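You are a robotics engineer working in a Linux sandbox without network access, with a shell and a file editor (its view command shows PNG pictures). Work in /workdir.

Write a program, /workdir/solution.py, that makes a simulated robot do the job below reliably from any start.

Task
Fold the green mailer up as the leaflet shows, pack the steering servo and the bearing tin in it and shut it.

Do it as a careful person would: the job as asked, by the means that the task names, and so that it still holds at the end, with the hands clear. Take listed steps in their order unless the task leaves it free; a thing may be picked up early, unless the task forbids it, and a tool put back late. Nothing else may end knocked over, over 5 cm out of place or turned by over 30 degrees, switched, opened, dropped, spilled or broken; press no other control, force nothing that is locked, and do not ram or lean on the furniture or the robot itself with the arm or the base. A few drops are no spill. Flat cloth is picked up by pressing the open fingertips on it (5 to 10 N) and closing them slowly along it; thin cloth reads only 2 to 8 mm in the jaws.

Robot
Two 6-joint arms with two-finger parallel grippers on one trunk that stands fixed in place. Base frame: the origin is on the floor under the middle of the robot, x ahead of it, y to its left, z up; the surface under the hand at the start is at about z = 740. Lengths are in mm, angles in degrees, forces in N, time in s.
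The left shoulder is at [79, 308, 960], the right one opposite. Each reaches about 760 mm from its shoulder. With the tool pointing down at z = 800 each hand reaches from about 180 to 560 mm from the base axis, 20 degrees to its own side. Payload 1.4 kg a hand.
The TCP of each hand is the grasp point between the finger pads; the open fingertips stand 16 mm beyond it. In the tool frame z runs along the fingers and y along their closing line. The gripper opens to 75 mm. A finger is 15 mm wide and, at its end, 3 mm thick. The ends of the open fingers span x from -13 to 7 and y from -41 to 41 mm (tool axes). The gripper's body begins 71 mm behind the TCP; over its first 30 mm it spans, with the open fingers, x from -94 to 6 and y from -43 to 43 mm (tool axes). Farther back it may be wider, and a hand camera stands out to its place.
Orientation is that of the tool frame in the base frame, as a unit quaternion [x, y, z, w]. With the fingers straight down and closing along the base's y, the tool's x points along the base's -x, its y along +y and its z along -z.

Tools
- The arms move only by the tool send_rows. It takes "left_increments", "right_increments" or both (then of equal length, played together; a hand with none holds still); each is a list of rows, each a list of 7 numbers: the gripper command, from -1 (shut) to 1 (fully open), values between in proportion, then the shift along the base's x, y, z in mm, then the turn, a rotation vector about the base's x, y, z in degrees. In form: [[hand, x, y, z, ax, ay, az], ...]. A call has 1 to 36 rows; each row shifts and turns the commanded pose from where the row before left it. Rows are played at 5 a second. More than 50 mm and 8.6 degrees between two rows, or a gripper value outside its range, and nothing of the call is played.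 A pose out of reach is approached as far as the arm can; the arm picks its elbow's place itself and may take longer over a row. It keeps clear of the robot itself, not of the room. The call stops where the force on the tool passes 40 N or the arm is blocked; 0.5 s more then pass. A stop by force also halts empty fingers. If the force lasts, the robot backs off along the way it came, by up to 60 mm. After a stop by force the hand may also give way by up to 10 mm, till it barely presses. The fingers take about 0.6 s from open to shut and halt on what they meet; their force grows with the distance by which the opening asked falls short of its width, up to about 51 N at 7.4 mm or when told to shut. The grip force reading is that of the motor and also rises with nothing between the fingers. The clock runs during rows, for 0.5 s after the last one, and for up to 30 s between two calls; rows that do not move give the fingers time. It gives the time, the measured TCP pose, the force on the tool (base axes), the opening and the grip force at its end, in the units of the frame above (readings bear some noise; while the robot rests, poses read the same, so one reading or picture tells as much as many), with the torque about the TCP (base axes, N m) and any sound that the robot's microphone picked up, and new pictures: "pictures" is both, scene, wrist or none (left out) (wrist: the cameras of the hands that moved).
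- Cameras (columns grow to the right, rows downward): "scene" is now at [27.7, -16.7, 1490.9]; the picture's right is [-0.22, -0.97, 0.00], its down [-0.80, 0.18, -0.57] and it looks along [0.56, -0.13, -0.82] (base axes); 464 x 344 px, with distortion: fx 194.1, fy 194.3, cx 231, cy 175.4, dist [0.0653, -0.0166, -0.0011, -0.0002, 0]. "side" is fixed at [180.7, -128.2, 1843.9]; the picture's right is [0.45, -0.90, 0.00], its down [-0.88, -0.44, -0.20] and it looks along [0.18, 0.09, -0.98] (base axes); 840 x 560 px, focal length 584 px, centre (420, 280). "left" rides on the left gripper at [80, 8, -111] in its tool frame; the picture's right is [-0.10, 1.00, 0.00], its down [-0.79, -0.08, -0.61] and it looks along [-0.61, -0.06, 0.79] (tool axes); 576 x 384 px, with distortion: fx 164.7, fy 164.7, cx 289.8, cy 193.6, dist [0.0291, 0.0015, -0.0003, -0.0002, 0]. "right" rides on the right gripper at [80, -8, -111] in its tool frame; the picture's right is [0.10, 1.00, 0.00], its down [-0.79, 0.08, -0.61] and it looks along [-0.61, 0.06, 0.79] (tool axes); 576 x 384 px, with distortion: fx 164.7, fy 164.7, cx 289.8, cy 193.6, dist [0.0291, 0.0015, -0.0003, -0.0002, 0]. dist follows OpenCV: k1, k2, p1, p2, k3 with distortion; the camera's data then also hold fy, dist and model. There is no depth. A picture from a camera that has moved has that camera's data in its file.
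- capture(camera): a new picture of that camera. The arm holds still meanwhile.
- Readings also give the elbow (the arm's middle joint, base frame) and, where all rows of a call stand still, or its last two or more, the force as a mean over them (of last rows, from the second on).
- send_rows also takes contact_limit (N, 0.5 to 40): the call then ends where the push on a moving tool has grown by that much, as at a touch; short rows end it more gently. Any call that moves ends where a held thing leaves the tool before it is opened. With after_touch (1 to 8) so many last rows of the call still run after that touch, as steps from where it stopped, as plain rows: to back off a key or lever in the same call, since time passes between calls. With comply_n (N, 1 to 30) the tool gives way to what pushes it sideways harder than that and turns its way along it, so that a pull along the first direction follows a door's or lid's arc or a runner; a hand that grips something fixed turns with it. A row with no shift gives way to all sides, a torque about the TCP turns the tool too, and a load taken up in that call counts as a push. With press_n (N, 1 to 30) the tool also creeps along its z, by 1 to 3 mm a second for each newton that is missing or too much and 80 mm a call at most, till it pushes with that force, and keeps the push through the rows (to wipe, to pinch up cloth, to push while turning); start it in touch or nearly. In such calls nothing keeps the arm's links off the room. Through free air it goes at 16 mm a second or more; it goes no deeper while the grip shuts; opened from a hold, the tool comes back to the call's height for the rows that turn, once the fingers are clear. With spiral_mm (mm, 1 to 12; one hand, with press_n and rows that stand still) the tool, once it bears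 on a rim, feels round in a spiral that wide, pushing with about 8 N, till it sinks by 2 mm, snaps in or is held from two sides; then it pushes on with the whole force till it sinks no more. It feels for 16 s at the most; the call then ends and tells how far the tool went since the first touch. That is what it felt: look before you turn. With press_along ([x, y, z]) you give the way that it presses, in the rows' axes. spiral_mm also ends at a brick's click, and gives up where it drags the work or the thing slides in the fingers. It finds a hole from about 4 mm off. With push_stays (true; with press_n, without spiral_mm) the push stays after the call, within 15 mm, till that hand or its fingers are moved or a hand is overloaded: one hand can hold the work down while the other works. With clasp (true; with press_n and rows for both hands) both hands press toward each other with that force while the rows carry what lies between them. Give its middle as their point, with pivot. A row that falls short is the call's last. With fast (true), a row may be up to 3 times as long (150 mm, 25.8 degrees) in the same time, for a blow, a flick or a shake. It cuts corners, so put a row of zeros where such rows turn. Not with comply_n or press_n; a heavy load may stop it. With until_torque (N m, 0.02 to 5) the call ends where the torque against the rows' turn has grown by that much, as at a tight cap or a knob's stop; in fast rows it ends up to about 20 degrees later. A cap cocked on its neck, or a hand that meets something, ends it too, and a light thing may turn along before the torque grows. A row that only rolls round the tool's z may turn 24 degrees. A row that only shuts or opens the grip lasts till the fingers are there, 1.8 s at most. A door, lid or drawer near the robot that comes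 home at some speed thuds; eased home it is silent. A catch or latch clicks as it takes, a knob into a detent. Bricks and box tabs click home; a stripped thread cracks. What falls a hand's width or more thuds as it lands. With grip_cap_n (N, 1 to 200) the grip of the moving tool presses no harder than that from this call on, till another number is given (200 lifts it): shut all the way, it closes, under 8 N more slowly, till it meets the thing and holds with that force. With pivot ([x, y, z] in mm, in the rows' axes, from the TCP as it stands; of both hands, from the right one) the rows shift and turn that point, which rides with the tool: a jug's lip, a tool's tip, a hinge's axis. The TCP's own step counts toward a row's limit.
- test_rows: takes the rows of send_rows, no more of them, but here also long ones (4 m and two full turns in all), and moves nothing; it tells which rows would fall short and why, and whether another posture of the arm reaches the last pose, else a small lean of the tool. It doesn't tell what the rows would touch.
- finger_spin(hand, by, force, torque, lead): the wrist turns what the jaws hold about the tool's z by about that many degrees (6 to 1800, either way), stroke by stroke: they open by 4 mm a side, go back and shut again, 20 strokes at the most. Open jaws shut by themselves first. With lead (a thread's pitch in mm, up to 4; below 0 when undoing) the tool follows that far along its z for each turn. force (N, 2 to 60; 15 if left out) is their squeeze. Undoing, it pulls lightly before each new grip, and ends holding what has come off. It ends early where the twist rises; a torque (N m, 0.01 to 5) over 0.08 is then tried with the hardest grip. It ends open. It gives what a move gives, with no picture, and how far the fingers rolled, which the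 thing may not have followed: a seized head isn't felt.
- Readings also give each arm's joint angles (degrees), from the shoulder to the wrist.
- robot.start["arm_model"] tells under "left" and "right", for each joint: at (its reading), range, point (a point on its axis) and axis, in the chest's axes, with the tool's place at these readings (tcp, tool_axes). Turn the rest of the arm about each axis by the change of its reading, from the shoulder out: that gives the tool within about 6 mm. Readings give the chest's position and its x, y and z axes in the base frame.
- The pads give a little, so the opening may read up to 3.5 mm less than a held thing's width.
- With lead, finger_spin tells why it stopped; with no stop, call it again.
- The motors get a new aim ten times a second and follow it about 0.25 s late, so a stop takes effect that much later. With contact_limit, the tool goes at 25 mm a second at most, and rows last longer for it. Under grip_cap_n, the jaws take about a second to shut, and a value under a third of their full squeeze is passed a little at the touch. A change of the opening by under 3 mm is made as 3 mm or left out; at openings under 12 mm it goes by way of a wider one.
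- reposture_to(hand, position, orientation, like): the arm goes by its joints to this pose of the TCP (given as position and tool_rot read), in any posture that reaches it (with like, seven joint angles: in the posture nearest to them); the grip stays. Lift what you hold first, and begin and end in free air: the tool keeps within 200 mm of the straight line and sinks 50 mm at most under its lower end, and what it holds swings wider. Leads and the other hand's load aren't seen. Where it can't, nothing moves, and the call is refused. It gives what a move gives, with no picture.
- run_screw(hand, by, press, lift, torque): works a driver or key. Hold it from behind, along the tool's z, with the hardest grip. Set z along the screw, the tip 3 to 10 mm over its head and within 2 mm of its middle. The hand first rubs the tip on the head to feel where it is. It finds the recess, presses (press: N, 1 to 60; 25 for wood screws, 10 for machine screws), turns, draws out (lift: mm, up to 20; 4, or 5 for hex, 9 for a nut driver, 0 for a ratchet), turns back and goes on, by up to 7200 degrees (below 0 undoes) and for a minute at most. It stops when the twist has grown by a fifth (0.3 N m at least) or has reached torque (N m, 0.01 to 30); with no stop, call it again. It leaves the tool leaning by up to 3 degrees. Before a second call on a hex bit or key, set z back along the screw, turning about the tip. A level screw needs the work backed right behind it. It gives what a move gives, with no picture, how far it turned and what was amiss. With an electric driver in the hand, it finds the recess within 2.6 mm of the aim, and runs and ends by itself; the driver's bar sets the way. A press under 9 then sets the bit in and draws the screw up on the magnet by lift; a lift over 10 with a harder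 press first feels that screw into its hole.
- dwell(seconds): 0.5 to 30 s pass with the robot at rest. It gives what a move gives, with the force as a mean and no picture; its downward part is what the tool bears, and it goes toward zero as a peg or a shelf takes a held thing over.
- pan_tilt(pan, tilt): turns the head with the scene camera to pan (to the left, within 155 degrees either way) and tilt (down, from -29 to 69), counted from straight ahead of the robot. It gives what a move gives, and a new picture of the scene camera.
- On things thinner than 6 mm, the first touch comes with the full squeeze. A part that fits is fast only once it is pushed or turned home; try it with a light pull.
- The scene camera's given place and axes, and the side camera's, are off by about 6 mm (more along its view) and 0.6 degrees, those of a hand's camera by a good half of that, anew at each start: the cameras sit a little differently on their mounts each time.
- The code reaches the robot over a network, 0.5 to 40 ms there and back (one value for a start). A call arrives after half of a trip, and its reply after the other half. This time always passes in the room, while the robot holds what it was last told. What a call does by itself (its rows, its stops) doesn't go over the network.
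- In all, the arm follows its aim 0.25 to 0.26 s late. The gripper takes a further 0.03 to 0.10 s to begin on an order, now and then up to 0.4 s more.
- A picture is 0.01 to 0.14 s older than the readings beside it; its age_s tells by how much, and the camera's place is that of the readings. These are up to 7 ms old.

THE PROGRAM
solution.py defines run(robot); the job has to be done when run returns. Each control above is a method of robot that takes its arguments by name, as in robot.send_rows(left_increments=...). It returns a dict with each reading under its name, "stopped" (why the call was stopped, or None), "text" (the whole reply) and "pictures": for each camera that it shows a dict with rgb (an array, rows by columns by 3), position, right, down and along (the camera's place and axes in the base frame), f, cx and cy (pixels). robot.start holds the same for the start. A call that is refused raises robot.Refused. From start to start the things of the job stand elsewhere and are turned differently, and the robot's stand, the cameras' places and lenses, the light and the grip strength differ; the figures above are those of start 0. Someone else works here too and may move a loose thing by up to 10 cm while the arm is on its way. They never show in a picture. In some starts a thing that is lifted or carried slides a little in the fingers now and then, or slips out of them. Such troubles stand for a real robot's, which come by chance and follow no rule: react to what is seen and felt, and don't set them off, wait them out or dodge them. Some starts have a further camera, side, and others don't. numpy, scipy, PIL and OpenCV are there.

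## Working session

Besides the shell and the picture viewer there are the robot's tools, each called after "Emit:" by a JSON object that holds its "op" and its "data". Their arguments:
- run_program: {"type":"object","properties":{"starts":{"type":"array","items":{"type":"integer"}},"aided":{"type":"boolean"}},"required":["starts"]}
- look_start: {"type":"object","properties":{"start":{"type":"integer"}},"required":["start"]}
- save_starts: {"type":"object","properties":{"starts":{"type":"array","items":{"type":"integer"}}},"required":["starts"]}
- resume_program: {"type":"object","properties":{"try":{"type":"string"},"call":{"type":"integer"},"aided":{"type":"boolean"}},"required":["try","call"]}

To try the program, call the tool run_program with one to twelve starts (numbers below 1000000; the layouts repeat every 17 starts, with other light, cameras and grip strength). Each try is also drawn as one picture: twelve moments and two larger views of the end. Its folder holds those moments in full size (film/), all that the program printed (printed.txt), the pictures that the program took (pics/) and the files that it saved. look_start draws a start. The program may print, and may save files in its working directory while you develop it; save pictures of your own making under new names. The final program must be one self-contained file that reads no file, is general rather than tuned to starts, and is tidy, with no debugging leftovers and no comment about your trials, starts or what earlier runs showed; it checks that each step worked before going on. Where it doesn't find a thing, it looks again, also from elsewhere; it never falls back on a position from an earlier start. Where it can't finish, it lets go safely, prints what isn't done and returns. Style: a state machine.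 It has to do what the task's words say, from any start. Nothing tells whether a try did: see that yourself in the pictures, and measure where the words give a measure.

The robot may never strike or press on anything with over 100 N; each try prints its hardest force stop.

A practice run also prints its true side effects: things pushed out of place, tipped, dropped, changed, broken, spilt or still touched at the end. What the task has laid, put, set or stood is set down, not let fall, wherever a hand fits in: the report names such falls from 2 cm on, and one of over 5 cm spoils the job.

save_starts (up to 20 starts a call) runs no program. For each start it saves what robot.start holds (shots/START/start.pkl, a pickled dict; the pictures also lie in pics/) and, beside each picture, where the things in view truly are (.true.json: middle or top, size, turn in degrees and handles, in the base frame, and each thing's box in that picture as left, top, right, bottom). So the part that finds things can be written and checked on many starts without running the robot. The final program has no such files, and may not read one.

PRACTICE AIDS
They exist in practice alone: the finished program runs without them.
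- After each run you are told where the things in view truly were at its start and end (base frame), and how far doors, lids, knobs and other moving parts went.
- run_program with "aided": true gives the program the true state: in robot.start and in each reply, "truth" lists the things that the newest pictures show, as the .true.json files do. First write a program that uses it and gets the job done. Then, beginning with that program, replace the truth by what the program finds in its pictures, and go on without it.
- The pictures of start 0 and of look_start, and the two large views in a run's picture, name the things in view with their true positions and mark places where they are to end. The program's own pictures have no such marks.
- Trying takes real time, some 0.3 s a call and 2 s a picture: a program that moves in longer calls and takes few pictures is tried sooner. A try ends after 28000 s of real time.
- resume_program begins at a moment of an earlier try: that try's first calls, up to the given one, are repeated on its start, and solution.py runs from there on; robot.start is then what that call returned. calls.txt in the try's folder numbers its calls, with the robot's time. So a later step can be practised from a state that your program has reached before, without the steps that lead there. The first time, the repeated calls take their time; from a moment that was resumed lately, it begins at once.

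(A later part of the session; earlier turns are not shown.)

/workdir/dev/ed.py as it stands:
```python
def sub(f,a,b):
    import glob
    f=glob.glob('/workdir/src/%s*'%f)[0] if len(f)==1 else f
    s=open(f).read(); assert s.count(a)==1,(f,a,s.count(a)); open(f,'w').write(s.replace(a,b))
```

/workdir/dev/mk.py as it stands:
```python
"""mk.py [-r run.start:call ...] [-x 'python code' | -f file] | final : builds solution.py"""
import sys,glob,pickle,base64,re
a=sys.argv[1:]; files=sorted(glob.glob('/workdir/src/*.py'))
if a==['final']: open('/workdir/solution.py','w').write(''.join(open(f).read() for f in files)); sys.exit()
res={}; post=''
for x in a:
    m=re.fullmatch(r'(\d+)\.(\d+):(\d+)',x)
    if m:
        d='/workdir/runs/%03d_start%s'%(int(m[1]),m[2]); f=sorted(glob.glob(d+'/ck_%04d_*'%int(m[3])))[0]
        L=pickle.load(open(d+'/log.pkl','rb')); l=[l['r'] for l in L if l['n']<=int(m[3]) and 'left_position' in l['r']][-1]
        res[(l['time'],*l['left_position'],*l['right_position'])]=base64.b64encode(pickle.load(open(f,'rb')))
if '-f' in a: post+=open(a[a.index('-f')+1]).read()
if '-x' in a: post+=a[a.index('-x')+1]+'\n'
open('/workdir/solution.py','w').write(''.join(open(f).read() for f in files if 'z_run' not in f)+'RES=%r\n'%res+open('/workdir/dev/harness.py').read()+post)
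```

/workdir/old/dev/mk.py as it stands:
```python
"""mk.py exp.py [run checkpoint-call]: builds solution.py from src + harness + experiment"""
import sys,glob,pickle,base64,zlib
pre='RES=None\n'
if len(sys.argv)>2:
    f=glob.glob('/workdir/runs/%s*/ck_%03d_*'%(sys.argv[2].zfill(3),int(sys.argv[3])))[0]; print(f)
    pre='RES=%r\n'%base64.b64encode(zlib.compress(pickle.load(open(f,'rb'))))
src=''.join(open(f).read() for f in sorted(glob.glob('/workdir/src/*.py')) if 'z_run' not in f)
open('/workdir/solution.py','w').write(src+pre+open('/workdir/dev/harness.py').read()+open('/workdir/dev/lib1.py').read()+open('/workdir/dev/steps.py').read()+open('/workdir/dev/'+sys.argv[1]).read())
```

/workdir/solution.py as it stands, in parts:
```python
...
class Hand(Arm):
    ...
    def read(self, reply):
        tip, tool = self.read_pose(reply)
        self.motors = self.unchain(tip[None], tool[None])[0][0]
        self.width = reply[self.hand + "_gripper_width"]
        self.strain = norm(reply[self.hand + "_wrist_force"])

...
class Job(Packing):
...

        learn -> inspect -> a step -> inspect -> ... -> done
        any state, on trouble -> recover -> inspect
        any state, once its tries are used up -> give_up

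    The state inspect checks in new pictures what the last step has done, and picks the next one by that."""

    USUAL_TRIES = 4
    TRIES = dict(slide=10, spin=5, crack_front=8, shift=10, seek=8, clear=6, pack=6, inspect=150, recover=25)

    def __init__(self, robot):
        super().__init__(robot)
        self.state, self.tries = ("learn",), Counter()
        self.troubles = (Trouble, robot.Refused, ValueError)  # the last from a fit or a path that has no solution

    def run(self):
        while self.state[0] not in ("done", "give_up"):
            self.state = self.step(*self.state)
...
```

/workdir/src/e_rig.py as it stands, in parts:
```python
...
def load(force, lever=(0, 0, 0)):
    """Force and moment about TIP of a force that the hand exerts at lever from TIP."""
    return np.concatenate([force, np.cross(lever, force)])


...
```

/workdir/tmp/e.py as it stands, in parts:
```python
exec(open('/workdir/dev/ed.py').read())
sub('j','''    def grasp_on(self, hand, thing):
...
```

```bash
cd /workdir && cat src/g_flat.py; cat dev/sum.py
```

```text
# ------------------------------------------------------------------ steps: getting ready

GAZES = [(0, 62), (0, 50), (20, 58), (-20, 58)]  # the head's pan and tilt
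# Where a hand looks at the blank from: ahead of, outward of and above its middle, and its posture.
LOOKOUTS = [(-40, 60, 150, 0, 0, 30), (-20, -30, 80, 17, 6, 70), (-60, 120, 80, 39, 6, 90),
            (0, 130, 90, 42, 0, 0), (-70, 100, 100, -17, 6, -20), (-70, 0, 80, 6, 39, 30),
            (10, 40, 120, -11, 17, 110), (20, 120, 150, 27, 31, 120), (-30, 70, 70, 11, 11, 50)]


class Layout(Bench):
    """Learning how the arms truly stand, and putting the mailer where it is worked on."""

    def learn(self):
        """Fits the arms' errors and the scene camera to views of the flat blank."""
        self.park(*self.hands)
        blank, sightings = self.seek_blank(), []
        for hand in self.hands:
            hand.errors = ERRORS_EXPECTED.copy()
        for hand in self.hands:
            self.sight_blank(hand, blank, sightings)
        scene = self.rig.survey()
        if blank.gap(track(search_place(blank, [scene]), [scene])) > 4:
            raise Trouble("the mailer has moved")
        mailer, miss = calibrate(self.hands, agreeing(self.hands, sightings, blank), blank)
        if miss > 2 or place_camera(mailer, scene, (10, 6, 4, 3, 3), 9, 0.7) is None:
            raise Trouble("the views of the mailer don't agree")
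        self.rig.scene_camera = scene.position, scene.axes, decoys_in(scene, mailer)
        for thing in self.things:
            thing.spot(scene, vec(450, 0), 600, 4)
        self.mailer, self.table = mailer, Table(scene, mailer, self.things)

    def seek_blank(self):
        """Turns the head till the scene camera shows the flat blank. Gives its place."""
        for pan, tilt in GAZES:
            self.rig.aim_head(pan, tilt)
            scene = self.rig.survey()
            blank, match = find_blank(scene)
            if match > 0.6:
                return track(blank, [scene])
        raise Trouble("the flat mailer isn't in sight")

    def sight_blank(self, hand, blank, sightings):
        """Adds views of the blank from a hand's lookouts to the sightings."""
        estimate, count = calibrate(self.hands, sightings, blank)[0] if sightings else blank, 0
        x, y = np.clip(blank.origin[0], 330, 430), max(hand.side * blank.origin[1], -60)  # no arm is to be stretched
        for ahead, out, up, *lean in LOOKOUTS:
            spot = vec(x + ahead, hand.side * (y + out), TABLE + up)
            way = hand.eased(spot, posture(hand.side, *lean), 75)
            if not hand.reaches([way], 10):
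                continue
            self.go(hand, way, Way(rows=4), pace=45)
            view = self.rig.look(hand)
            view.position = blank.to_world(estimate.to_own(view.position))
            view.axes = blank.axes @ estimate.axes.T @ view.axes
            covariance = place_camera(blank, view, (28, 20, 14, 10, 6, 4, 3, 3), 15, 4)
            if covariance is not None:
                sightings.append((hand, hand.angles, view, covariance))
                count += 1
                if count == 2:
                    estimate, _ = calibrate(self.hands, sightings, blank)
        self.park(hand)
        if count < 5:
            raise Trouble(f"the {hand.hand} camera had too few good views of the mailer")

    def work_place(self, yaw, ahead, depth=170):
        """The mailer before the robot at that yaw, with room to turn there and depth free behind its middle."""
        m = self.mailer
        on_the_way = [m.moved(0, 0, by) for by in np.linspace(0, wrap(yaw - m.yaw), 10)]
        swept = np.vstack([outline for pose in on_the_way for outline in pose.outlines()]) - m.origin
        depth = max(depth, (swept[:, 0] - LEAFLET_SLOPE * swept[:, 2]).max() + 20)
        return Mailer([min(max(ahead, self.table.near + 65), self.table.far - depth), 0, m.origin[2]], yaw, m.angles)

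    def sideways(self):
        """Where the blank is to lie for its first creases."""
        m = self.mailer
        return self.work_place(m.yaw + wrap((0 if m.axes[1, 1] > 0 else 180) - m.yaw), 355)

    def slide(self):
        """Drags the flat blank under a fingertip."""
        m = self.mailer
        hand, way = self.left if m.origin[1] > 0 else self.right, self.sideways().origin - m.origin
        spot = m.origin + vec(np.clip(330 - m.origin[0] - min(1.4 * way[0], 0), -30, 40), 0, CARD)
        if spot[0] < STAND + 125:  # no room for the hand there, so another panel will have to do
            middles = [m.point(name, *OUTLINES[name].mean(0)[:2], CARD) for name in NAMES if "top" not in name]
            spot = min(middles, key=lambda middle: norm(middle - spot) + 5 * max(0, STAND + 125 - middle[0]))
        way *= min(1, (460 - spot[0]) / (1.4 * way[0])) if way[0] > 0 else 1
        stroke = 1.4 * way + 10 * unit(way)  # the fingertip slips as it drags
        self.press(hand, spot, posture(hand.side, 20, 15, 70), 9)
        self.go(hand, Way(push=9 * (0.55 * unit(way) - EZ), rows=2), Way(spot + stroke), Way(rows=1), pace=10)
        self.mailer = m.moved(*way[:2], 0)
        self.lift_off(hand, 60)

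    def spin(self):
        """Pins the flat blank in its middle and draws it round by the edge of a side flap or of a wing.

        The fingertip always trails toward its own shoulder, since it jams on the table when it leads."""
        m, goal = self.mailer, self.sideways()
        by = goal.yaw - m.yaw
        hand = self.left if by > 0 else self.right
        pin, edge, outward, bearing = self.other(hand), vec(-170 * hand.side, 50, 0), EY, 0
        wing = vec(129 * hand.side, 176, 0)
        if hand is self.lid_side() and norm((m.to_world(wing) - hand.points[0])[:2]) < 600:
            edge, outward = wing, hand.side * EX
        elif hand is self.lid_side():
            by, bearing = hand.side * max(abs(by) - 55, 20), 45

        def way(angle, gap=0):
            turned = m.moved(0, 0, angle)
            spot, normal = turned.to_world(edge), turned.axes @ outward
            reach = (spot - hand.points[0]) * vec(1, 1, 0)
            slope = np.interp(norm(reach), [330, 480, 640], [0.1, 0.27, 0.78])
            tool = frame(slope * unit(reach) - EZ, turn(EZ, -hand.side * bearing) @ -reach)
            tip = spot + normal * (stand_off(tool, normal) + gap) + stand_off(tool, EZ) * EZ
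            return Way(tip, tool, push=-5 * EZ - 4 * normal * (gap == 0), rows=1)

        self.press(pin, m.origin + CARD * EZ, posture(pin.side, 35, 15, 90), 5)
        first = way(0, 12)
        self.approach(hand, first.tip + 70 * EZ, first.tool, 0)
        self.descend(hand, first.tip + 6 * EZ, first.tool, 20)
        self.go(hand, Way(first.tip, push=-EZ, rows=6), Way(rows=2), Way(push=first.push, rows=4),
                way(0)._replace(rows=4))
        self.go(hand, *map(way, np.linspace(0, by, int(abs(by) / 3) + 3)), Way(rows=2))
        self.mailer = m.moved(0, 0, by)
        self.go(hand, Way(way(by, 10).tip + 10 * EZ, push=RELAXED, rows=3))
        self.stand_by(hand)
        self.lift_off(pin, 60)

    def shift(self, goal):
        """Moves the mailer by its upright front wall."""
        m = self.mailer
        by, way = wrap(goal.yaw - m.yaw), goal.origin - m.origin
        hand = self.lid_side() if abs(m.axes[1, 1]) > 0.4 else self.left if m.origin[1] > -20 else self.right
        tool = self.over_front(hand, 12)
        grip = m.to_own(self.grip_front(hand, 22 * hand.side, 18, tool, opening=30, cap=25))
        shares = np.linspace(0, 1, int(max(abs(by) / 4, norm(way) / 12)) + 3)
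        poses = [m.moved(*share * way[:2], share * by) for share in shares]
        self.go(hand, *[Way(pose.to_world(grip), pose.axes @ m.axes.T @ tool, rows=1) for pose in poses], Way(rows=2))
        self.rig.settle([hand], 3)
        self.mailer = poses[-1]
        self.release_front(hand)

    def over_front(self, hand, slope):
        """Tool axes that straddle the front wall, the fingers sloping away from the shoulder."""
        along = toward(self.mailer.axes[:, 0], self.mailer.origin - hand.points[0])
        return frame(along * np.tan(np.radians(slope)) - EZ, -along)


"""sum.py run: short logs"""
import sys,glob,re
for d in sorted(glob.glob('/workdir/runs/%03d_*'%int(sys.argv[1])),key=lambda d:int(d.split('start')[1])):
    out=[]; 
    for l in open(d+'/log.txt').read().split('\n'):
        m=re.match(r'(\d+) (\w+) ?(\w*)',l)
        if m: out.append('%s:%s%s'%(m[1],m[2].replace('crack_','c').replace('fold_','f').replace('make_',''),m[3][:1].upper() if m[2]!='END' else l[l.index('END')+3:]))
        elif '!!' in l: 'is folded' in l or out.append('\n   !!'+l[5:].replace('the force on the tool passed its limit at','')[:85]+'\n  ')
        elif 'Traceback' in l or 'Error' in l: out.append('\n'+l)
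        elif 'table' in l: out.append('T'+l[10:].replace('.0','').replace(' ','-'))
        elif 'spot' in l:
            w=l.split()
            if float(w[4])<.55: out.append('[%s %s %s]'%(w[2][0],w[3],w[4]))
        elif 'heard' in l:
            if 'click, click' not in l: out.append('['+l.strip()+']')
        else:
            bad=[x for x in re.findall(r'(\w+=-?\d+\(([+-]\d+)\))',l) if abs(int(x[1]))>(14 if x[0][1]=='e' else 7) and x[0][:2] not in('tL','tR','iL','iR')]; e=re.search(r' e\((-?\d+),(-?\d+)\)',l); t=re.search(r'TILT(\d+)',l)
            if bad or (e and max(abs(int(e[1])),abs(int(e[2])))>4) or (t and int(t[1])>4): out.append('['+' '.join([x[0] for x in bad]+[e[0].strip()]*bool(e)+([t[0]] if t else []))+']')
    t=' '.join(out).split('\n'); o=[]; seen={}
    for x in t:
        k=re.sub(r'-?[\d.]+','',x); seen[k]=seen.get(k,0)+1
        if seen[k]<3: o.append(x)
    print(d.split('_')[1],'\n'.join(o))
```

```bash
cd /workdir && grep -h "passed its limit" runs/1[0-4]*/printed.txt runs/1[0-4]*/log.txt 2>/dev/null | cut -c1-110 | sed 's/^ *[0-9]* //' | sed 's/!! [0-9]* //' | sort | uniq -c | sort -rn | head -30; for s in 8007 8009; do grep -n "stop" runs/144_start$s/calls.txt | head; done; sed -n 1,5p runs/144_start8007/calls.txt
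```

```text
      2 crack_front: stopped in row 14 (right hand): the force on the tool passed its limit at 40 N (the readings are 
      1 make_side: stopped in row 7 (left hand): the force on the tool passed its limit at 41 N (the readings
      1 make_side: stopped in row 10 (right hand): the force on the tool passed its limit at 40 N (the readings are fr
      1 deaf>click_side>go_ in row 7 (left hand): the force on the tool passed its limit at 41 N (th
      1 crack_front: stopped in row 14 (left hand): the force on the tool passed its limit at 40 N (the readings are f
1 4.2 s send_rows
2 5.2 s pan_tilt
3 5.2 s capture
4 9.2 s send_rows
5 9.2 s capture
```

```bash
cd /workdir && sed -n 1,90p src/h_fold.py
```

```text
# ------------------------------------------------------------------ steps: folding
# A crease holds stiffly till it cracks, and then springs back by about two fifths. So each one is
# cracked first, then folded far beyond its angle and held there for a while.

class Folding(Layout):
    """The front and back walls, the ears and the rolled side walls."""

    def crack_front(self):
        """Pinches the front wall between its edge and the base, and rocks the hand to bend it up."""
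        m, hand = self.mailer, self.lid_side()
        x, axis, inward = -35 * np.sign(m.axes[0, 0]), -m.axes[:, 0], m.axes[:, 1]

        def pinch(angle, gap=0):
            heel = m.to_world([x, np.interp(angle, [12, 25], [-49, -52]), 2.5])
            edge = m.copy(front=angle).point("front", x, -113 - gap)
            tool = frame(toward(np.cross(axis, edge - heel), -EZ), x * m.axes[:, 0])
            return (heel + edge) / 2, tool, (heel - edge) / 2

        def rocked(angle):
            tip, tool, to_heel = pinch(angle)
            lift = np.interp(angle, [0, 17, 25, 35], [0, 6, 5, 2.5])
            on_heel = load(-(np.interp(angle, [26, 38], [22, 14]) + lift) * EZ, to_heel)
            on_edge = load(lift * turn(axis, angle) @ EZ + 5 * inward, -to_heel)
            return Way(tip, tool, push=on_heel + on_edge, rows=1)

        tip, tool, to_heel = pinch(0, 6)
        self.approach(hand, tip + 70 * EZ, tool, 70)
        self.confirm(hand)
        self.descend(hand, tip + 8 * EZ, tool, 20)
        self.go(hand, Way(tip, rows=2), Way(push=load(-7 * EZ, 0.3 * to_heel)), Way(rows=1))
        tip, tool, to_heel = pinch(0)
        bearing_down = load(-22 * EZ, 0.8 * to_heel) + load(5 * inward)
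        self.go(hand, Way(tip, tool, 58, rows=4), Way(rows=2), Way(push=bearing_down, rows=4), grip_cap_n=5)
        self.go(hand, Way(opening=45, rows=1), Way(rows=3), *map(rocked, range(2, 39, 4)), grip_cap_n=15)
        self.go(hand, Way(opening=72, push=RELAXED, rows=4), Way(hand.aimed()[0] + 60 * EZ), grip_cap_n=FULL_GRIP)
        m.angles["front"] = 10

    def fold_front(self):
        """Holds the base down, gets under the cracked front wall and pushes it up and over."""
        m, holder = self.mailer, self.lid_side()
        hand, x = self.other(holder), 40 * np.sign(m.axes[0, 0])
        tool = self.lean(hand, 40, 0, 0)

        def way(angle, effort=1):
            return self.behind("front", angle, "front", x, -100, tool, effort)

        self.press(holder, m.to_world([0, 40, CARD]), self.lean(holder, 35, 10, 30), 15)
        self.approach(hand, m.to_world([x, -151, 90]), tool, 0)
        self.descend(hand, m.to_world([x, -125, 6]), tool, 40)
        self.go(hand, Way(m.to_world([x, -98, 4]), rows=4), Way(rows=1))
        self.go(hand, *map(way, np.linspace(15, 148, 30)), Way(rows=2))
        self.rig.wait(20)
        m.angles["front"] = 85
        self.go(hand, *[way(a, 0) for a in range(140, 59, -8)], Way(m.to_world([x, -110, 90])))
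        self.lift_off(holder, 80)

    def crack_back(self):
        """Holds the back wall down and tips the base up by the front wall."""
        m, holder = self.mailer, self.lid_side()
        hand = self.other(holder)
        tool = self.over_front(hand, 0)
        self.press(holder, m.to_world([0, 88, CARD]), self.lean(holder, 48, 9, -8), 18)
        grip = self.grip_front(hand, -24 * np.sign(m.axes[0, 0]), 26, tool, check=False)
        way = self.tipping("back", grip, tool, 0.42)
        self.go(hand, *[way(a, np.interp(a, [0, 16, 28], [0, 3.5, 1.2])) for a in np.arange(2, 41, 2.5)], Way(rows=2))
        self.rig.wait(5)
        self.go(hand, *[way(a, 0) for a in np.linspace(36, 20, 5)], Way(opening=30, rows=3))
        tip, tool = hand.aimed()
        self.rig.move({hand: [hand.eased(tip + 45 * EZ - 15 * m.axes[:, 1], tool)],
                       holder: [Way(push=RELAXED, rows=4), Way(m.to_world([0, 110, 70]))]})
        return ("raise_back",)

    def raise_back(self):
        """Holds the base down, which lifts the cracked lid, and raises the lid from under its far end."""
        m, hand = self.mailer, self.lid_side()
        holder, far = self.other(hand), np.sign(m.axes[0, 0])

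        def way(angle, effort=1):
            tool = self.lean(hand, np.interp(angle, [25, 70], [50, 55]), 10, 0)
            return self.behind("back", angle, "tuck", 10 * far, 232, tool, effort)

        self.press(holder, m.to_world([15 * far, 15, CARD]), self.lean(holder, 15, 5, 0), 15, check=False)
        m.tipped, m.angles["back"] = False, max(m.angles["back"], 10)
        self.observe(hand)
        m = self.mailer
        if m.angles["back"] < 4:
            raise Trouble("the lid still lies flat")
        self.approach(hand, m.to_world([-15 * far, 295, 70]), way(0).tool, 0)
        self.go(hand, Way(m.to_world([-15 * far, 290, 10])), Way(rows=1))
        self.rig.settle([hand])
```

```bash
cd /workdir && cat > tmp/pf.py <<'E'
import glob,pickle,numpy as np
out=[]
for d in sorted(glob.glob('runs/1[0-4]*/log.pkl')):
    L=pickle.load(open(d,'rb'))
    s=[l for l in L if 'crack_front' in l['at'] and l['name']=='send_rows']
    if s:
        out.append((d.split('/')[1],[(l['rows'],round(max(np.linalg.norm(l['r']['left_wrist_force']),np.linalg.norm(l['r']['right_wrist_force'])))) for l in s][-7:]))
for o in out[-30:]: print(*o)
E
python3 tmp/pf.py
```

```text
107_start4006 [(2, 7), (2, 6), (2, 6), (5, 11), (10, 19), (14, 16), (7, 2)]
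109_start4006 [(1, 2), (2, 3), (2, 8), (5, 10), (10, 21), (14, 13), (7, 2)]
109_start4007 [(2, 5), (2, 5), (2, 5), (5, 9), (10, 21), (14, 15), (7, 2)]
109_start4008 [(1, 4), (2, 4), (2, 3), (5, 11), (10, 23), (14, 13), (7, 3)]
109_start4009 [(2, 7), (2, 3), (2, 7), (5, 11), (10, 22), (14, 13), (7, 3)]
109_start4010 [(7, 4), (1, 3), (2, 3), (5, 10), (10, 22), (14, 13), (7, 3)]
109_start4011 [(2, 3), (2, 5), (2, 4), (5, 10), (10, 19), (14, 15), (7, 3)]
109_start4012 [(7, 3), (1, 3), (2, 3), (5, 12), (10, 22), (14, 15), (7, 4)]
109_start4013 [(2, 7), (2, 4), (2, 3), (5, 11), (10, 20), (14, 15), (7, 2)]
109_start4014 [(7, 3), (1, 4), (2, 2), (5, 9), (10, 22), (14, 14), (7, 2)]
109_start4015 [(2, 7), (2, 3), (2, 4), (5, 9), (10, 22), (14, 15), (7, 3)]
109_start4016 [(1, 2), (2, 4), (2, 7), (5, 11), (10, 21), (14, 12), (7, 3)]
109_start4017 [(2, 5), (2, 2), (2, 6), (5, 9), (10, 21), (14, 13), (7, 3)]
114_start5008 [(7, 3), (1, 4), (2, 8), (5, 10), (10, 20), (14, 14), (7, 3)]
114_start5012 [(7, 4), (1, 4), (2, 5), (5, 10), (10, 22), (14, 13), (7, 3)]
123_start5004 [(2, 5), (2, 4), (2, 8), (5, 11), (10, 21), (14, 14), (7, 3)]
123_start5010 [(2, 5), (2, 5), (2, 4), (5, 11), (10, 24), (14, 13), (7, 3)]
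123_start5011 [(2, 2), (2, 7), (2, 9), (5, 10), (10, 24), (14, 12), (7, 2)]
123_start5012 [(2, 3), (2, 3), (2, 4), (5, 11), (10, 21), (14, 14), (7, 3)]
123_start7031 [(2, 3), (2, 7), (2, 5), (5, 9), (10, 21), (14, 13), (7, 3)]
123_start7042 [(2, 5), (2, 6), (2, 2), (5, 9), (10, 21), (14, 13), (7, 2)]
123_start7048 [(2, 8), (2, 6), (2, 8), (5, 10), (10, 20), (14, 15), (7, 3)]
123_start7052 [(2, 6), (2, 5), (2, 4), (5, 10), (10, 23), (14, 11), (7, 3)]
123_start7060 [(2, 3), (2, 6), (2, 5), (5, 8), (10, 18), (14, 15), (7, 2)]
123_start7067 [(2, 4), (2, 3), (2, 9), (5, 11), (10, 19), (14, 14), (7, 3)]
123_start7074 [(17, 7), (7, 4), (1, 3), (5, 9), (10, 22), (14, 13), (7, 2)]
123_start7076 [(2, 2), (2, 2), (2, 6), (5, 10), (10, 21), (14, 15), (7, 2)]
130_start6001 [(2, 7), (2, 6), (2, 6), (5, 9), (10, 23), (14, 12), (7, 3)]
145_start8006 [(1, 3), (2, 5), (2, 6), (5, 8), (10, 22), (14, 12), (7, 2)]
145_start8007 [(17, 7), (7, 3), (1, 5), (5, 10), (10, 21), (14, 14), (7, 3)]
```

```bash
cd /workdir && for r in 113 129 144; do echo == $r; grep -H "shut:\|open_lid\|press_lid" runs/${r}_*/printed.txt | sed 's/runs\///; s/\/printed.txt//'; done; echo; grep -H '!!.*shut:' runs/123_*/log.txt runs/109_*/log.txt | cut -c1-120; diff old/src_129/i_lid.py src/i_lid.py; grep -A75 '^519 shut' runs/145_start8006/log.txt | cut -c1-150 | head -60
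```

```text
== 113
113_start5004:shut: the tuck flap hasn't followed the fingers
113_start5008:shut: the tuck flap hasn't followed the fingers
113_start5008:shut: the tuck flap isn't pinched by its face
113_start5008:shut: the tuck flap hasn't followed the fingers
113_start5010:shut: the tuck flap hasn't followed the fingers
113_start5012:shut: the lid doesn't come down freely
113_start5012:shut: the lid doesn't come down freely
== 129
== 144
144_start8001:shut: the tuck flap hasn't followed the fingers
144_start8006:shut: the lid doesn't come down freely
144_start8006:shut: the lid doesn't come down freely
144_start8007:shut: the tuck flap hasn't followed the fingers
144_start8007:shut: the lid doesn't come down freely
144_start8009:shut: the tuck flap hasn't followed the fingers
144_start8011:shut: the tuck flap hasn't followed the fingers

runs/123_start5010/log.txt:  !! 538 shut: the tuck flap hasn't followed the fingers
519 shut
      523 fork_tuck:32  R(45,21,206) e(1,-0,3) r(2,1,-1) F(-0,6,1) w31 front=90 (402,2) -91 t0
      527 fork_tuck:36  R(47,4,186) e(3,-1,0) r(2,1,-1) F(1,4,3) w23 back=91 lid=8 tuck=52 (402,2) -91 t0
      529 fork_tuck:36  R(46,-3,177) e(2,-0,1) r(2,1,-1) F(-0,3,2) w23 lid=10 tuck=61 (402,2) -91 t0
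      531 fork_tuck:36  R(46,-4,169) e(2,0,1) r(2,1,-1) F(0,3,4) w23 tuck=72 (402,2) -91 t0
      533 fork_tuck:36  R(46,-4,164) e(2,1,4) r(2,2,-1) F(1,-0,6) w23 tuck=78 (402,2) -91 t0
      535 fork_tuck:36  R(46,0,151) e(2,3,-0) r(3,2,-1) F(3,0,8) w24 tuck=102 (402,2) -91 t0
      538 pinch_tuck:12  L(-27,37,169) e(2,2,2) r(1,0,-0) F(-1,5,0) w60 (402,2) -91 t0
      545 pinch_tuck:15  L(-28,31,149) e(1,-1,-2) r(0,0,-0) F(1,4,0) w60 (402,2) -91 t0
      548 pinch_tuck:22  L(-26,26,148) e(3,-5,2) r(-1,-1,-0) F(-0,2,4) w56 (403,1) -91 t0
      550 pinch_tuck:22  L(-27,23,144) e(2,-6,2) r(-1,-0,-0) F(1,3,4) w49 tuck=107 (403,1) -91 t0
      552 pinch_tuck:22  L(-27,24,140) e(2,-3,1) r(-1,-1,-0) F(1,4,3) w37 lid=12 tuck=121 (402,1) -91 t0
      554 lower_lid:10  L(-27,1,125) e(2,-3,1) r(-0,-1,-1) F(-0,3,4) w37 lid=30 (402,1) -91 t0
      556 lower_lid:10  L(-26,-19,101) e(3,-2,4) r(-0,-1,-1) F(0,1,3) w39 lid=50 (402,1) -90 t0
      558 lower_lid:10  L(-26,-27,77) e(3,-4,-1) r(-1,-0,-1) F(-1,-1,5) w40 lid=70 tuck=118 (403,0) -90 t0
      560 press_lid:8  R(43,-10,88) e(2,-6,-5) r(0,0,-1) F(1,2,4) w0 lid=72 tuck=116 (404,0) -91 t0
      562 press_lid:14  L(-147,-11,110) e(-0,16,6) r(4,0,1) F(1,1,-3) w56 lid=70 tuck=103 (406,6) -99 t0
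      564 press_lid:17  R(39,-11,65) e(-2,1,-3) r(2,1,-1) F(1,1,10) w0 lid=91 tuck=88 (406,6) -99 t0
     (408,4) -99 e(-0,1) 0.3 
  !! 572 The mailer is folded, packed and shut.
572 END done
```

```bash
cd /workdir
python3 - <<'E'
exec(open('/workdir/dev/ed.py').read())
sub('k','''    TRIES = dict(slide=10, spin=5, crack_front=8, shift=10, seek=8, clear=6, pack=6, inspect=150, recover=25)
''','''    TRIES = dict(slide=10, spin=5, crack_front=8, shift=16, seek=8, clear=6, pack=6, fold_wing=6, shut=9, open_lid=9,
                 inspect=180, recover=30)
''')
E
cat > tmp/x.py <<'E'
TRACE=('fork_tuck','pinch_tuck','lower_lid','press_lid','open_lid')
E
python3 dev/mk.py -f tmp/x.py
```

```text
(no output)
```

Emit:
{"op": "run_program", "data": {"starts": [8101,8102,8103,8104,8105,8106,8107,8108,8109,8110,8111,8112], "aided": true}}

```text
start 8101: the program ran to its end; ended at 1238 s after 579 calls; force stops 0; side effects: none; picture: runs/148_start8101/film.png
truly, at the start (base frame, mm): green mailer middle [479.0, 57.0, 741.0], turned -84.0 degrees; steering servo middle [495.0, 321.0, 750.0], turned -89.0 degrees; green mailer inside top [483.0, 58.0, 743.0], turned -84.0 degrees; bearing tin middle [527.0, -296.0, 748.0], turned -124.0 degrees; green mailer left front ear middle [385.0, 159.0, 741.0], turned to -0.0 degrees (shut 90.0, open 0.0); green mailer right front ear middle [410.0, -62.0, 741.0], turned to -0.0 degrees (shut 90.0, open 0.0); green mailer front wall middle [397.0, 48.0, 741.0], turned to 0.0 degrees (shut 90.0, open 0.0); green mailer left outer wall middle [466.0, 177.0, 741.0], turned to -0.0 degrees (shut 90.0, open 0.0); green mailer right outer wall middle [493.0, -62.0, 741.0], turned to -0.0 degrees (shut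 90.0, open 0.0); green mailer right wall top middle [497.0, -95.0, 741.0], turned to 0.0 degrees (shut 90.0, open 0.0); green mailer left wall top middle [462.0, 210.0, 741.0], turned to 0.0 degrees (shut 90.0, open 0.0); green mailer right inner wall middle [500.0, -127.0, 741.0], turned to 0.0 degrees (shut 90.0, open 0.0); green mailer left inner wall middle [459.0, 242.0, 741.0], turned to 0.0 degrees (shut 90.0, open 0.0); green mailer left back ear middle [549.0, 177.0, 741.0], turned to 0.0 degrees (shut 90.0, open 0.0); green mailer right back ear middle [574.0, -44.0, 741.0], turned to 0.0 degrees (shut 90.0, open 0.0); green mailer back wall middle [563.0, 67.0, 741.0], turned to -0.0 degrees (shut 90.0, open 0.0)
truly, at the end (base frame, mm): green mailer middle [395.0, 6.0, 741.0], turned -96.0 degrees; steering servo middle [402.0, 37.0, 753.0], turned -3.0 degrees; green mailer inside top [399.0, 6.0, 743.0], turned -96.0 degrees; bearing tin middle [395.0, -21.0, 751.0], turned -133.0 degrees; green mailer right wall top middle [386.0, -81.0, 801.0], turned to 82.9 degrees (shut 90.0, open 0.0); green mailer right front ear middle [356.0, -78.0, 770.0], turned to 89.5 degrees (shut 90.0, open 0.0); green mailer left front ear middle [374.0, 97.0, 770.0], turned to 89.5 degrees (shut 90.0, open 0.0); green mailer left wall top middle [404.0, 94.0, 801.0], turned to 83.7 degrees (shut 90.0, open 0.0); green mailer right outer wall middle [386.0, -84.0, 771.0], turned to 89.6 degrees (shut 90.0, open 0.0); green mailer right inner wall middle [387.0, -77.0, 772.0], turned to 96.4 degrees (shut 90.0, open 0.0); green mailer left outer wall middle [404.0, 97.0, 771.0], turned to 89.6 degrees (shut 90.0, open 0.0); green mailer right lid wing middle [388.0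, -71.0, 777.0], turned to 93.7 degrees (shut 90.0, open 0.0); green mailer right back ear middle [416.0, -84.0, 769.0], turned to 89.5 degrees (shut 90.0, open 0.0); green mailer left inner wall middle [404.0, 90.0, 772.0], turned to 95.5 degrees (shut 90.0, open 0.0); green mailer left lid wing middle [404.0, 84.0, 777.0], turned to 92.5 degrees (shut 90.0, open 0.0)
truly, parts that move: green mailer left front ear turns from 90 (shut) to 0 (open) degrees: -0 at the start, -13.3 to 143.8 on the way, 89.5 at the end; green mailer right front ear turns from 90 (shut) to 0 (open) degrees: -0 at the start, -13.3 to 144.2 on the way, 89.5 at the end; green mailer front wall turns from 90 (shut) to 0 (open) degrees: 0 at the start, 0 to 141.2 on the way, 89.3 at the end; green mailer left outer wall turns from 90 (shut) to 0 (open) degrees: -0 at the start, -0.6 to 90.3 on the way, 89.6 at the end; green mailer right outer wall turns from 90 (shut) to 0 (open) degrees: -0 at the start, -0 to 90.4 on the way, 89.6 at the end; green mailer right wall top turns from 90 (shut) to 0 (open) degrees: 0 at the start, 0 to 89.4 on the way, 82.9 at the end; green mailer left wall top turns from 90 (shut) to 0 (open) degrees: 0 at the start, -4.2 to 98.9 on the way, 83.7 at the end; green mailer right inner wall turns from 90 (shut) to 0 (open) degrees: 0 at the start, 0 to 111.3 on the way, 96.4 at the end
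579 END done

start 8102: the program ran to its end; ended at 1135 s after 523 calls; force stops 0; side effects: none; picture: runs/148_start8102/film.png
truly, at the start (base frame, mm): green mailer middle [473.0, -131.0, 741.0], turned -64.0 degrees; steering servo middle [536.0, 174.0, 750.0], turned -95.0 degrees; green mailer inside top [477.0, -129.0, 743.0], turned -64.0 degrees; bearing tin middle [562.0, -459.0, 748.0], turned -107.0 degrees; green mailer right front ear middle [449.0, -267.0, 741.0], turned to -0.0 degrees (shut 90.0, open 0.0); green mailer front wall middle [399.0, -168.0, 741.0], turned to 0.0 degrees (shut 90.0, open 0.0); green mailer left inner wall middle [391.0, 36.0, 741.0], turned to 0.0 degrees (shut 90.0, open 0.0)
truly, at the end (base frame, mm): green mailer middle [399.0, 7.0, 741.0], turned -101.0 degrees; steering servo middle [410.0, 34.0, 753.0], turned -8.0 degrees; green mailer inside top [403.0, 6.0, 743.0], turned -101.0 degrees; bearing tin middle [392.0, -21.0, 751.0], turned -118.0 degrees; green mailer left front ear middle [385.0, 99.0, 770.0], turned to 89.5 degrees (shut 90.0, open 0.0); green mailer left wall top middle [415.0, 93.0, 801.0], turned to 83.5 degrees (shut 90.0, open 0.0); green mailer right wall top middle [382.0, -79.0, 801.0], turned to 80.3 degrees (shut 90.0, open 0.0); green mailer left outer wall middle [415.0, 96.0, 771.0], turned to 89.6 degrees (shut 90.0, open 0.0); green mailer left inner wall middle [414.0, 89.0, 772.0], turned to 95.7 degrees (shut 90.0, open 0.0); green mailer right front ear middle [352.0, -74.0, 770.0], turned to 89.5 degrees (shut 90.0, open 0.0); green mailer right outer wall middle [382.0, -83.0, 771.0], turned to 89.6 degrees (shut 90.0, open 0.0); green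 mailer left lid wing middle [414.0, 83.0, 777.0], turned to 93.9 degrees (shut 90.0, open 0.0); green mailer right inner wall middle [383.0, -76.0, 773.0], turned to 98.9 degrees (shut 90.0, open 0.0); green mailer right lid wing middle [385.0, -70.0, 777.0], turned to 94.2 degrees (shut 90.0, open 0.0); green mailer right back ear middle [412.0, -85.0, 769.0], turned to 89.5 degrees (shut 90.0, open 0.0); green mailer left back ear middle [444.0, 87.0, 769.0], turned to 89.5 degrees (shut 90.0, open 0.0)
truly, parts that move: green mailer right front ear turns from 90 (shut) to 0 (open) degrees: -0 at the start, -11.9 to 141 on the way, 89.5 at the end; green mailer front wall turns from 90 (shut) to 0 (open) degrees: 0 at the start, 0 to 140.6 on the way, 89.2 at the end; green mailer left inner wall turns from 90 (shut) to 0 (open) degrees: 0 at the start, -1 to 106.1 on the way, 95.7 at the end; green mailer right wall top turns from 90 (shut) to 0 (open) degrees: 0 at the start, 0 to 90.1 on the way, 80.3 at the end; green mailer right inner wall turns from 90 (shut) to 0 (open) degrees: 0 at the start, 0 to 112 on the way, 98.9 at the end; green mailer right outer wall turns from 90 (shut) to 0 (open) degrees: -0 at the start, -0 to 90.4 on the way, 89.6 at the end; green mailer left front ear turns from 90 (shut) to 0 (open) degrees: -0 at the start, -11.9 to 143 on the way, 89.5 at the end; green mailer left wall top turns from 90 (shut) to 0 (open) degrees: 0 at the start, -0.8 to 99.3 on the way, 83.5 at the end
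523 END done

start 8103: the program ran to its end; ended at 1359 s after 704 calls; force stops 0; side effects: none; picture: runs/148_start8103/film.png
truly, at the start (base frame, mm): green mailer middle [440.0, 125.0, 741.0], turned -70.0 degrees; steering servo middle [480.0, 342.0, 750.0], turned -82.0 degrees; green mailer inside top [443.0, 126.0, 743.0], turned -70.0 degrees; bearing tin middle [435.0, -275.0, 748.0], turned -84.0 degrees; green mailer right front ear middle [400.0, -8.0, 741.0], turned to -0.0 degrees (shut 90.0, open 0.0); green mailer right wall top middle [491.0, -20.0, 741.0], turned to 0.0 degrees (shut 90.0, open 0.0); green mailer right inner wall middle [502.0, -50.0, 741.0], turned to 0.0 degrees (shut 90.0, open 0.0); green mailer front wall middle [361.0, 97.0, 741.0], turned to 0.0 degrees (shut 90.0, open 0.0); green mailer right outer wall middle [480.0, 11.0, 741.0], turned to -0.0 degrees (shut 90.0, open 0.0); green mailer right back ear middle [554.0, 48.0, 741.0], turned to 0.0 degrees (shut 90.0, open 0.0); green mailer left front ear middle [325.0, 202.0, 741.0], turned to -0.0 degrees (shut 90.0, open 0.0); green mailer left inner wall middle [377.0, 299.0, 741.0], turned to 0.0 degrees (shut 90.0, open 0.0); green mailer back wall middle [518.0, 153.0, 741.0], turned to -0.0 degrees (shut 90.0, open 0.0); green mailer left wall top middle [388.0, 269.0, 741.0], turned to 0.0 degrees (shut 90.0, open 0.0); green mailer left outer wall middle [399.0, 238.0, 741.0], turned to -0.0 degrees (shut 90.0, open 0.0); green mailer right lid wing middle [630.0, 86.0, 741.0], turned to 0.0 degrees (shut 90.0, open 0.0)
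truly, at the end (base frame, mm): green mailer middle [394.0, -13.0, 741.0], turned -86.0 degrees; steering servo middle [400.0, 18.0, 753.0], turned 7.0 degrees; green mailer inside top [398.0, -13.0, 743.0], turned -86.0 degrees; bearing tin middle [394.0, -42.0, 751.0], turned -81.0 degrees; green mailer right wall top middle [401.0, -101.0, 801.0], turned to 80.4 degrees (shut 90.0, open 0.0); green mailer right front ear middle [371.0, -103.0, 770.0], turned to 89.5 degrees (shut 90.0, open 0.0); green mailer right lid wing middle [431.0, -89.0, 853.0], turned to 93.5 degrees (shut 90.0, open 0.0); green mailer left wall top middle [388.0, 74.0, 801.0], turned to 84.6 degrees (shut 90.0, open 0.0); green mailer right outer wall middle [401.0, -104.0, 771.0], turned to 89.6 degrees (shut 90.0, open 0.0); green mailer left lid wing middle [420.0, 67.0, 853.0], turned to 94.4 degrees (shut 90.0, open 0.0); green mailer right inner wall middle [401.0, -97.0, 773.0], turned to 98.8 degrees (shut 90.0, open 0.0); green mailer left front ear middle [358.0, 72.0, 770.0], turned to 89.5 degrees (shut 90.0, open 0.0); green mailer left outer wall middle [388.0, 78.0, 771.0], turned to 89.5 degrees (shut 90.0, open 0.0); green mailer left inner wall middle [388.0, 71.0, 772.0], turned to 94.7 degrees (shut 90.0, open 0.0); green mailer right back ear middle [431.0, -98.0, 769.0], turned to 89.5 degrees (shut 90.0, open 0.0); green mailer left back ear middle [418.0, 76.0, 769.0], turned to 89.5 degrees (shut 90.0, open 0.0)
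truly, parts that move: green mailer right front ear turns from 90 (shut) to 0 (open) degrees: -0 at the start, -15.7 to 143 on the way, 89.5 at the end; green mailer right wall top turns from 90 (shut) to 0 (open) degrees: 0 at the start, 0 to 90.4 on the way, 80.4 at the end; green mailer right inner wall turns from 90 (shut) to 0 (open) degrees: 0 at the start, 0 to 112.1 on the way, 98.8 at the end; green mailer front wall turns from 90 (shut) to 0 (open) degrees: 0 at the start, 0 to 142.1 on the way, 89.9 at the end; green mailer right outer wall turns from 90 (shut) to 0 (open) degrees: -0 at the start, -0 to 90.4 on the way, 89.6 at the end; green mailer right back ear turns from 90 (shut) to 0 (open) degrees: 0 at the start, -10.8 to 139.8 on the way, 89.5 at the end; green mailer left front ear turns from 90 (shut) to 0 (open) degrees: -0 at the start, -15.7 to 148.4 on the way, 89.5 at the end; green mailer left inner wall turns from 90 (shut) to 0 (open) degrees: 0 at the start, -0.5 to 111.1 on the way, 94.7 at the end
704 END ('give_up', 'shut')

start 8104: the program ran to its end; ended at 1251 s after 581 calls; force stops 0; side effects: none; picture: runs/148_start8104/film.png
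truly, at the start (base frame, mm): green mailer middle [471.0, 0.0, 741.0], turned -78.0 degrees; steering servo middle [559.0, 279.0, 750.0], turned -104.0 degrees; green mailer inside top [475.0, 1.0, 743.0], turned -78.0 degrees; bearing tin middle [525.0, -394.0, 748.0], turned -75.0 degrees; green mailer right front ear middle [414.0, -126.0, 741.0], turned to -0.0 degrees (shut 90.0, open 0.0); green mailer right wall top middle [503.0, -150.0, 741.0], turned to 0.0 degrees (shut 90.0, open 0.0); green mailer right inner wall middle [510.0, -182.0, 741.0], turned to 0.0 degrees (shut 90.0, open 0.0); green mailer right outer wall middle [496.0, -118.0, 741.0], turned to -0.0 degrees (shut 90.0, open 0.0); green mailer front wall middle [390.0, -18.0, 741.0], turned to 0.0 degrees (shut 90.0, open 0.0); green mailer right back ear middle [575.0, -91.0, 741.0], turned to 0.0 degrees (shut 90.0, open 0.0); green mailer left front ear middle [367.0, 91.0, 741.0], turned to -0.0 degrees (shut 90.0, open 0.0); green mailer back wall middle [553.0, 18.0, 741.0], turned to -0.0 degrees (shut 90.0, open 0.0); green mailer left outer wall middle [446.0, 118.0, 741.0], turned to -0.0 degrees (shut 90.0, open 0.0); green mailer right lid wing middle [655.0, -64.0, 741.0], turned to 0.0 degrees (shut 90.0, open 0.0); green mailer left inner wall middle [432.0, 181.0, 741.0], turned to 0.0 degrees (shut 90.0, open 0.0); green mailer left wall top middle [439.0, 150.0, 741.0], turned to 0.0 degrees (shut 90.0, open 0.0)
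truly, at the end (base frame, mm): green mailer middle [388.0, 9.0, 741.0], turned -99.0 degrees; steering servo middle [399.0, 37.0, 753.0], turned 173.0 degrees; green mailer inside top [392.0, 8.0, 743.0], turned -99.0 degrees; bearing tin middle [387.0, -18.0, 751.0], turned -87.0 degrees; green mailer left front ear middle [372.0, 100.0, 770.0], turned to 89.5 degrees (shut 90.0, open 0.0); green mailer right wall top middle [374.0, -78.0, 801.0], turned to 81.5 degrees (shut 90.0, open 0.0); green mailer left wall top middle [403.0, 95.0, 801.0], turned to 84.6 degrees (shut 90.0, open 0.0); green mailer right front ear middle [344.0, -73.0, 770.0], turned to 89.5 degrees (shut 90.0, open 0.0); green mailer right outer wall middle [374.0, -81.0, 771.0], turned to 89.6 degrees (shut 90.0, open 0.0); green mailer left outer wall middle [403.0, 99.0, 771.0], turned to 89.5 degrees (shut 90.0, open 0.0); green mailer left inner wall middle [402.0, 91.0, 772.0], turned to 94.6 degrees (shut 90.0, open 0.0); green mailer right inner wall middle [375.0, -74.0, 773.0], turned to 97.7 degrees (shut 90.0, open 0.0); green mailer left lid wing middle [402.0, 86.0, 777.0], turned to 93.3 degrees (shut 90.0, open 0.0); green mailer right lid wing middle [376.0, -69.0, 777.0], turned to 93.6 degrees (shut 90.0, open 0.0); green mailer right back ear middle [403.0, -83.0, 769.0], turned to 89.5 degrees (shut 90.0, open 0.0)
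truly, parts that move: green mailer right front ear turns from 90 (shut) to 0 (open) degrees: -0 at the start, -14.2 to 140.2 on the way, 89.5 at the end; green mailer right wall top turns from 90 (shut) to 0 (open) degrees: 0 at the start, 0 to 88.5 on the way, 81.5 at the end; green mailer right inner wall turns from 90 (shut) to 0 (open) degrees: 0 at the start, 0 to 112 on the way, 97.7 at the end; green mailer right outer wall turns from 90 (shut) to 0 (open) degrees: -0 at the start, -0 to 90.4 on the way, 89.6 at the end; green mailer front wall turns from 90 (shut) to 0 (open) degrees: 0 at the start, 0 to 141.7 on the way, 89.2 at the end; green mailer right back ear turns from 90 (shut) to 0 (open) degrees: 0 at the start, -10.4 to 137.7 on the way, 89.5 at the end; green mailer left front ear turns from 90 (shut) to 0 (open) degrees: -0 at the start, -14.2 to 148.6 on the way, 89.5 at the end; green mailer back wall turns from 90 (shut) to 0 (open) degrees: -0 at the start, -0.1 to 91.3 on the way, 91.2 at the end
581 END done

start 8105: the program ran to its end; ended at 1214 s after 556 calls; force stops 0; side effects: none; picture: runs/148_start8105/film.png
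truly, at the start (base frame, mm): green mailer middle [279.0, 63.0, 741.0], turned -78.0 degrees; steering servo middle [380.0, 336.0, 750.0], turned -76.0 degrees; green mailer inside top [283.0, 64.0, 743.0], turned -78.0 degrees; bearing tin middle [379.0, -311.0, 748.0], turned -120.0 degrees; green mailer right outer wall middle [304.0, -54.0, 741.0], turned to -0.0 degrees (shut 90.0, open 0.0); green mailer right front ear middle [221.0, -62.0, 741.0], turned to -0.0 degrees (shut 90.0, open 0.0); green mailer right wall top middle [310.0, -87.0, 741.0], turned to 0.0 degrees (shut 90.0, open 0.0); green mailer right inner wall middle [317.0, -118.0, 741.0], turned to 0.0 degrees (shut 90.0, open 0.0); green mailer right back ear middle [382.0, -28.0, 741.0], turned to 0.0 degrees (shut 90.0, open 0.0); green mailer left outer wall middle [254.0, 181.0, 741.0], turned to -0.0 degrees (shut 90.0, open 0.0); green mailer front wall middle [197.0, 46.0, 741.0], turned to 0.0 degrees (shut 90.0, open 0.0); green mailer left wall top middle [247.0, 214.0, 741.0], turned to 0.0 degrees (shut 90.0, open 0.0); green mailer left back ear middle [336.0, 189.0, 741.0], turned to 0.0 degrees (shut 90.0, open 0.0); green mailer left inner wall middle [241.0, 245.0, 741.0], turned to 0.0 degrees (shut 90.0, open 0.0); green mailer left front ear middle [176.0, 155.0, 741.0], turned to -0.0 degrees (shut 90.0, open 0.0); green mailer back wall middle [361.0, 81.0, 741.0], turned to -0.0 degrees (shut 90.0, open 0.0)
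truly, at the end (base frame, mm): green mailer middle [396.0, 15.0, 741.0], turned -103.0 degrees; bearing tin middle [392.0, -13.0, 751.0], turned -136.0 degrees; green mailer left front ear middle [386.0, 107.0, 770.0], turned to 89.5 degrees (shut 90.0, open 0.0); green mailer left wall top middle [416.0, 100.0, 801.0], turned to 83.9 degrees (shut 90.0, open 0.0); orange phase lead middle [603.0, -409.0, 750.0]; green mailer right wall top middle [375.0, -71.0, 801.0], turned to 81.8 degrees (shut 90.0, open 0.0); blue phase lead middle [604.0, 467.0, 750.0]; green mailer left outer wall middle [417.0, 103.0, 771.0], turned to 89.6 degrees (shut 90.0, open 0.0); green mailer left inner wall middle [415.0, 96.0, 772.0], turned to 95.4 degrees (shut 90.0, open 0.0); green mailer left lid wing middle [415.0, 90.0, 777.0], turned to 94.1 degrees (shut 90.0, open 0.0); green mailer right outer wall middle [375.0, -74.0, 771.0], turned to 89.6 degrees (shut 90.0, open 0.0); green mailer right front ear middle [346.0, -64.0, 770.0], turned to 89.5 degrees (shut 90.0, open 0.0); yellow phase lead middle [603.0, 557.0, 750.0]; green mailer right inner wall middle [376.0, -67.0, 772.0], turned to 97.5 degrees (shut 90.0, open 0.0)
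truly, parts that move: green mailer right outer wall turns from 90 (shut) to 0 (open) degrees: -0 at the start, -0.1 to 90.4 on the way, 89.6 at the end; green mailer right front ear turns from 90 (shut) to 0 (open) degrees: -0 at the start, -16.7 to 142.4 on the way, 89.5 at the end; green mailer right wall top turns from 90 (shut) to 0 (open) degrees: 0 at the start, -0.1 to 90.4 on the way, 81.8 at the end; green mailer right inner wall turns from 90 (shut) to 0 (open) degrees: 0 at the start, 0 to 111.4 on the way, 97.5 at the end; green mailer right back ear turns from 90 (shut) to 0 (open) degrees: 0 at the start, -11.3 to 138.7 on the way, 89.5 at the end; green mailer left outer wall turns from 90 (shut) to 0 (open) degrees: -0 at the start, -0.1 to 90.4 on the way, 89.6 at the end; green mailer front wall turns from 90 (shut) to 0 (open) degrees: 0 at the start, 0 to 142.4 on the way, 89.2 at the end; green mailer left wall top turns from 90 (shut) to 0 (open) degrees: 0 at the start, -2.6 to 98.7 on the way, 83.9 at the end
556 END done

start 8106: the program ran to its end; ended at 1183 s after 563 calls; force stops 0; side effects: none; picture: runs/148_start8106/film.png
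truly, at the start (base frame, mm): green mailer middle [299.0, -5.0, 741.0], turned -118.0 degrees; steering servo middle [337.0, 377.0, 750.0], turned -106.0 degrees; green mailer inside top [302.0, -7.0, 743.0], turned -118.0 degrees; bearing tin middle [358.0, -277.0, 748.0], turned -97.0 degrees; green mailer left front ear middle [278.0, 131.0, 741.0], turned to -0.0 degrees (shut 90.0, open 0.0); green mailer left outer wall middle [355.0, 101.0, 741.0], turned to -0.0 degrees (shut 90.0, open 0.0); green mailer left wall top middle [370.0, 130.0, 741.0], turned to 0.0 degrees (shut 90.0, open 0.0); green mailer right outer wall middle [243.0, -112.0, 741.0], turned to -0.0 degrees (shut 90.0, open 0.0); green mailer left inner wall middle [385.0, 159.0, 741.0], turned to 0.0 degrees (shut 90.0, open 0.0); green mailer right wall top middle [227.0, -141.0, 741.0], turned to 0.0 degrees (shut 90.0, open 0.0); green mailer right front ear middle [174.0, -66.0, 741.0], turned to -0.0 degrees (shut 90.0, open 0.0); green mailer right back ear middle [320.0, -142.0, 741.0], turned to 0.0 degrees (shut 90.0, open 0.0); green mailer right inner wall middle [213.0, -170.0, 741.0], turned to 0.0 degrees (shut 90.0, open 0.0); green mailer front wall middle [225.0, 33.0, 741.0], turned to 0.0 degrees (shut 90.0, open 0.0); green mailer back wall middle [373.0, -44.0, 741.0], turned to -0.0 degrees (shut 90.0, open 0.0); green mailer left back ear middle [423.0, 55.0, 741.0], turned to 0.0 degrees (shut 90.0, open 0.0)
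truly, at the end (base frame, mm): green mailer middle [408.0, -1.0, 741.0], turned -98.0 degrees; steering servo middle [420.0, 21.0, 753.0], turned 172.0 degrees; green mailer inside top [412.0, -2.0, 743.0], turned -98.0 degrees; blue phase lead middle [604.0, 467.0, 750.0]; orange phase lead middle [603.0, -409.0, 750.0]; green mailer right wall top middle [396.0, -88.0, 801.0], turned to 81.5 degrees (shut 90.0, open 0.0); green mailer left front ear middle [390.0, 90.0, 770.0], turned to 89.5 degrees (shut 90.0, open 0.0); green mailer left wall top middle [420.0, 86.0, 801.0], turned to 85.0 degrees (shut 90.0, open 0.0); green mailer right front ear middle [366.0, -84.0, 770.0], turned to 89.5 degrees (shut 90.0, open 0.0); green mailer right outer wall middle [396.0, -92.0, 771.0], turned to 89.6 degrees (shut 90.0, open 0.0); green mailer left outer wall middle [421.0, 89.0, 771.0], turned to 89.5 degrees (shut 90.0, open 0.0); yellow phase lead middle [603.0, 557.0, 750.0]; green mailer right inner wall middle [397.0, -84.0, 773.0], turned to 97.7 degrees (shut 90.0, open 0.0); green mailer left inner wall middle [420.0, 82.0, 772.0], turned to 94.3 degrees (shut 90.0, open 0.0); green mailer left lid wing middle [420.0, 75.0, 777.0], turned to 94.9 degrees (shut 90.0, open 0.0)
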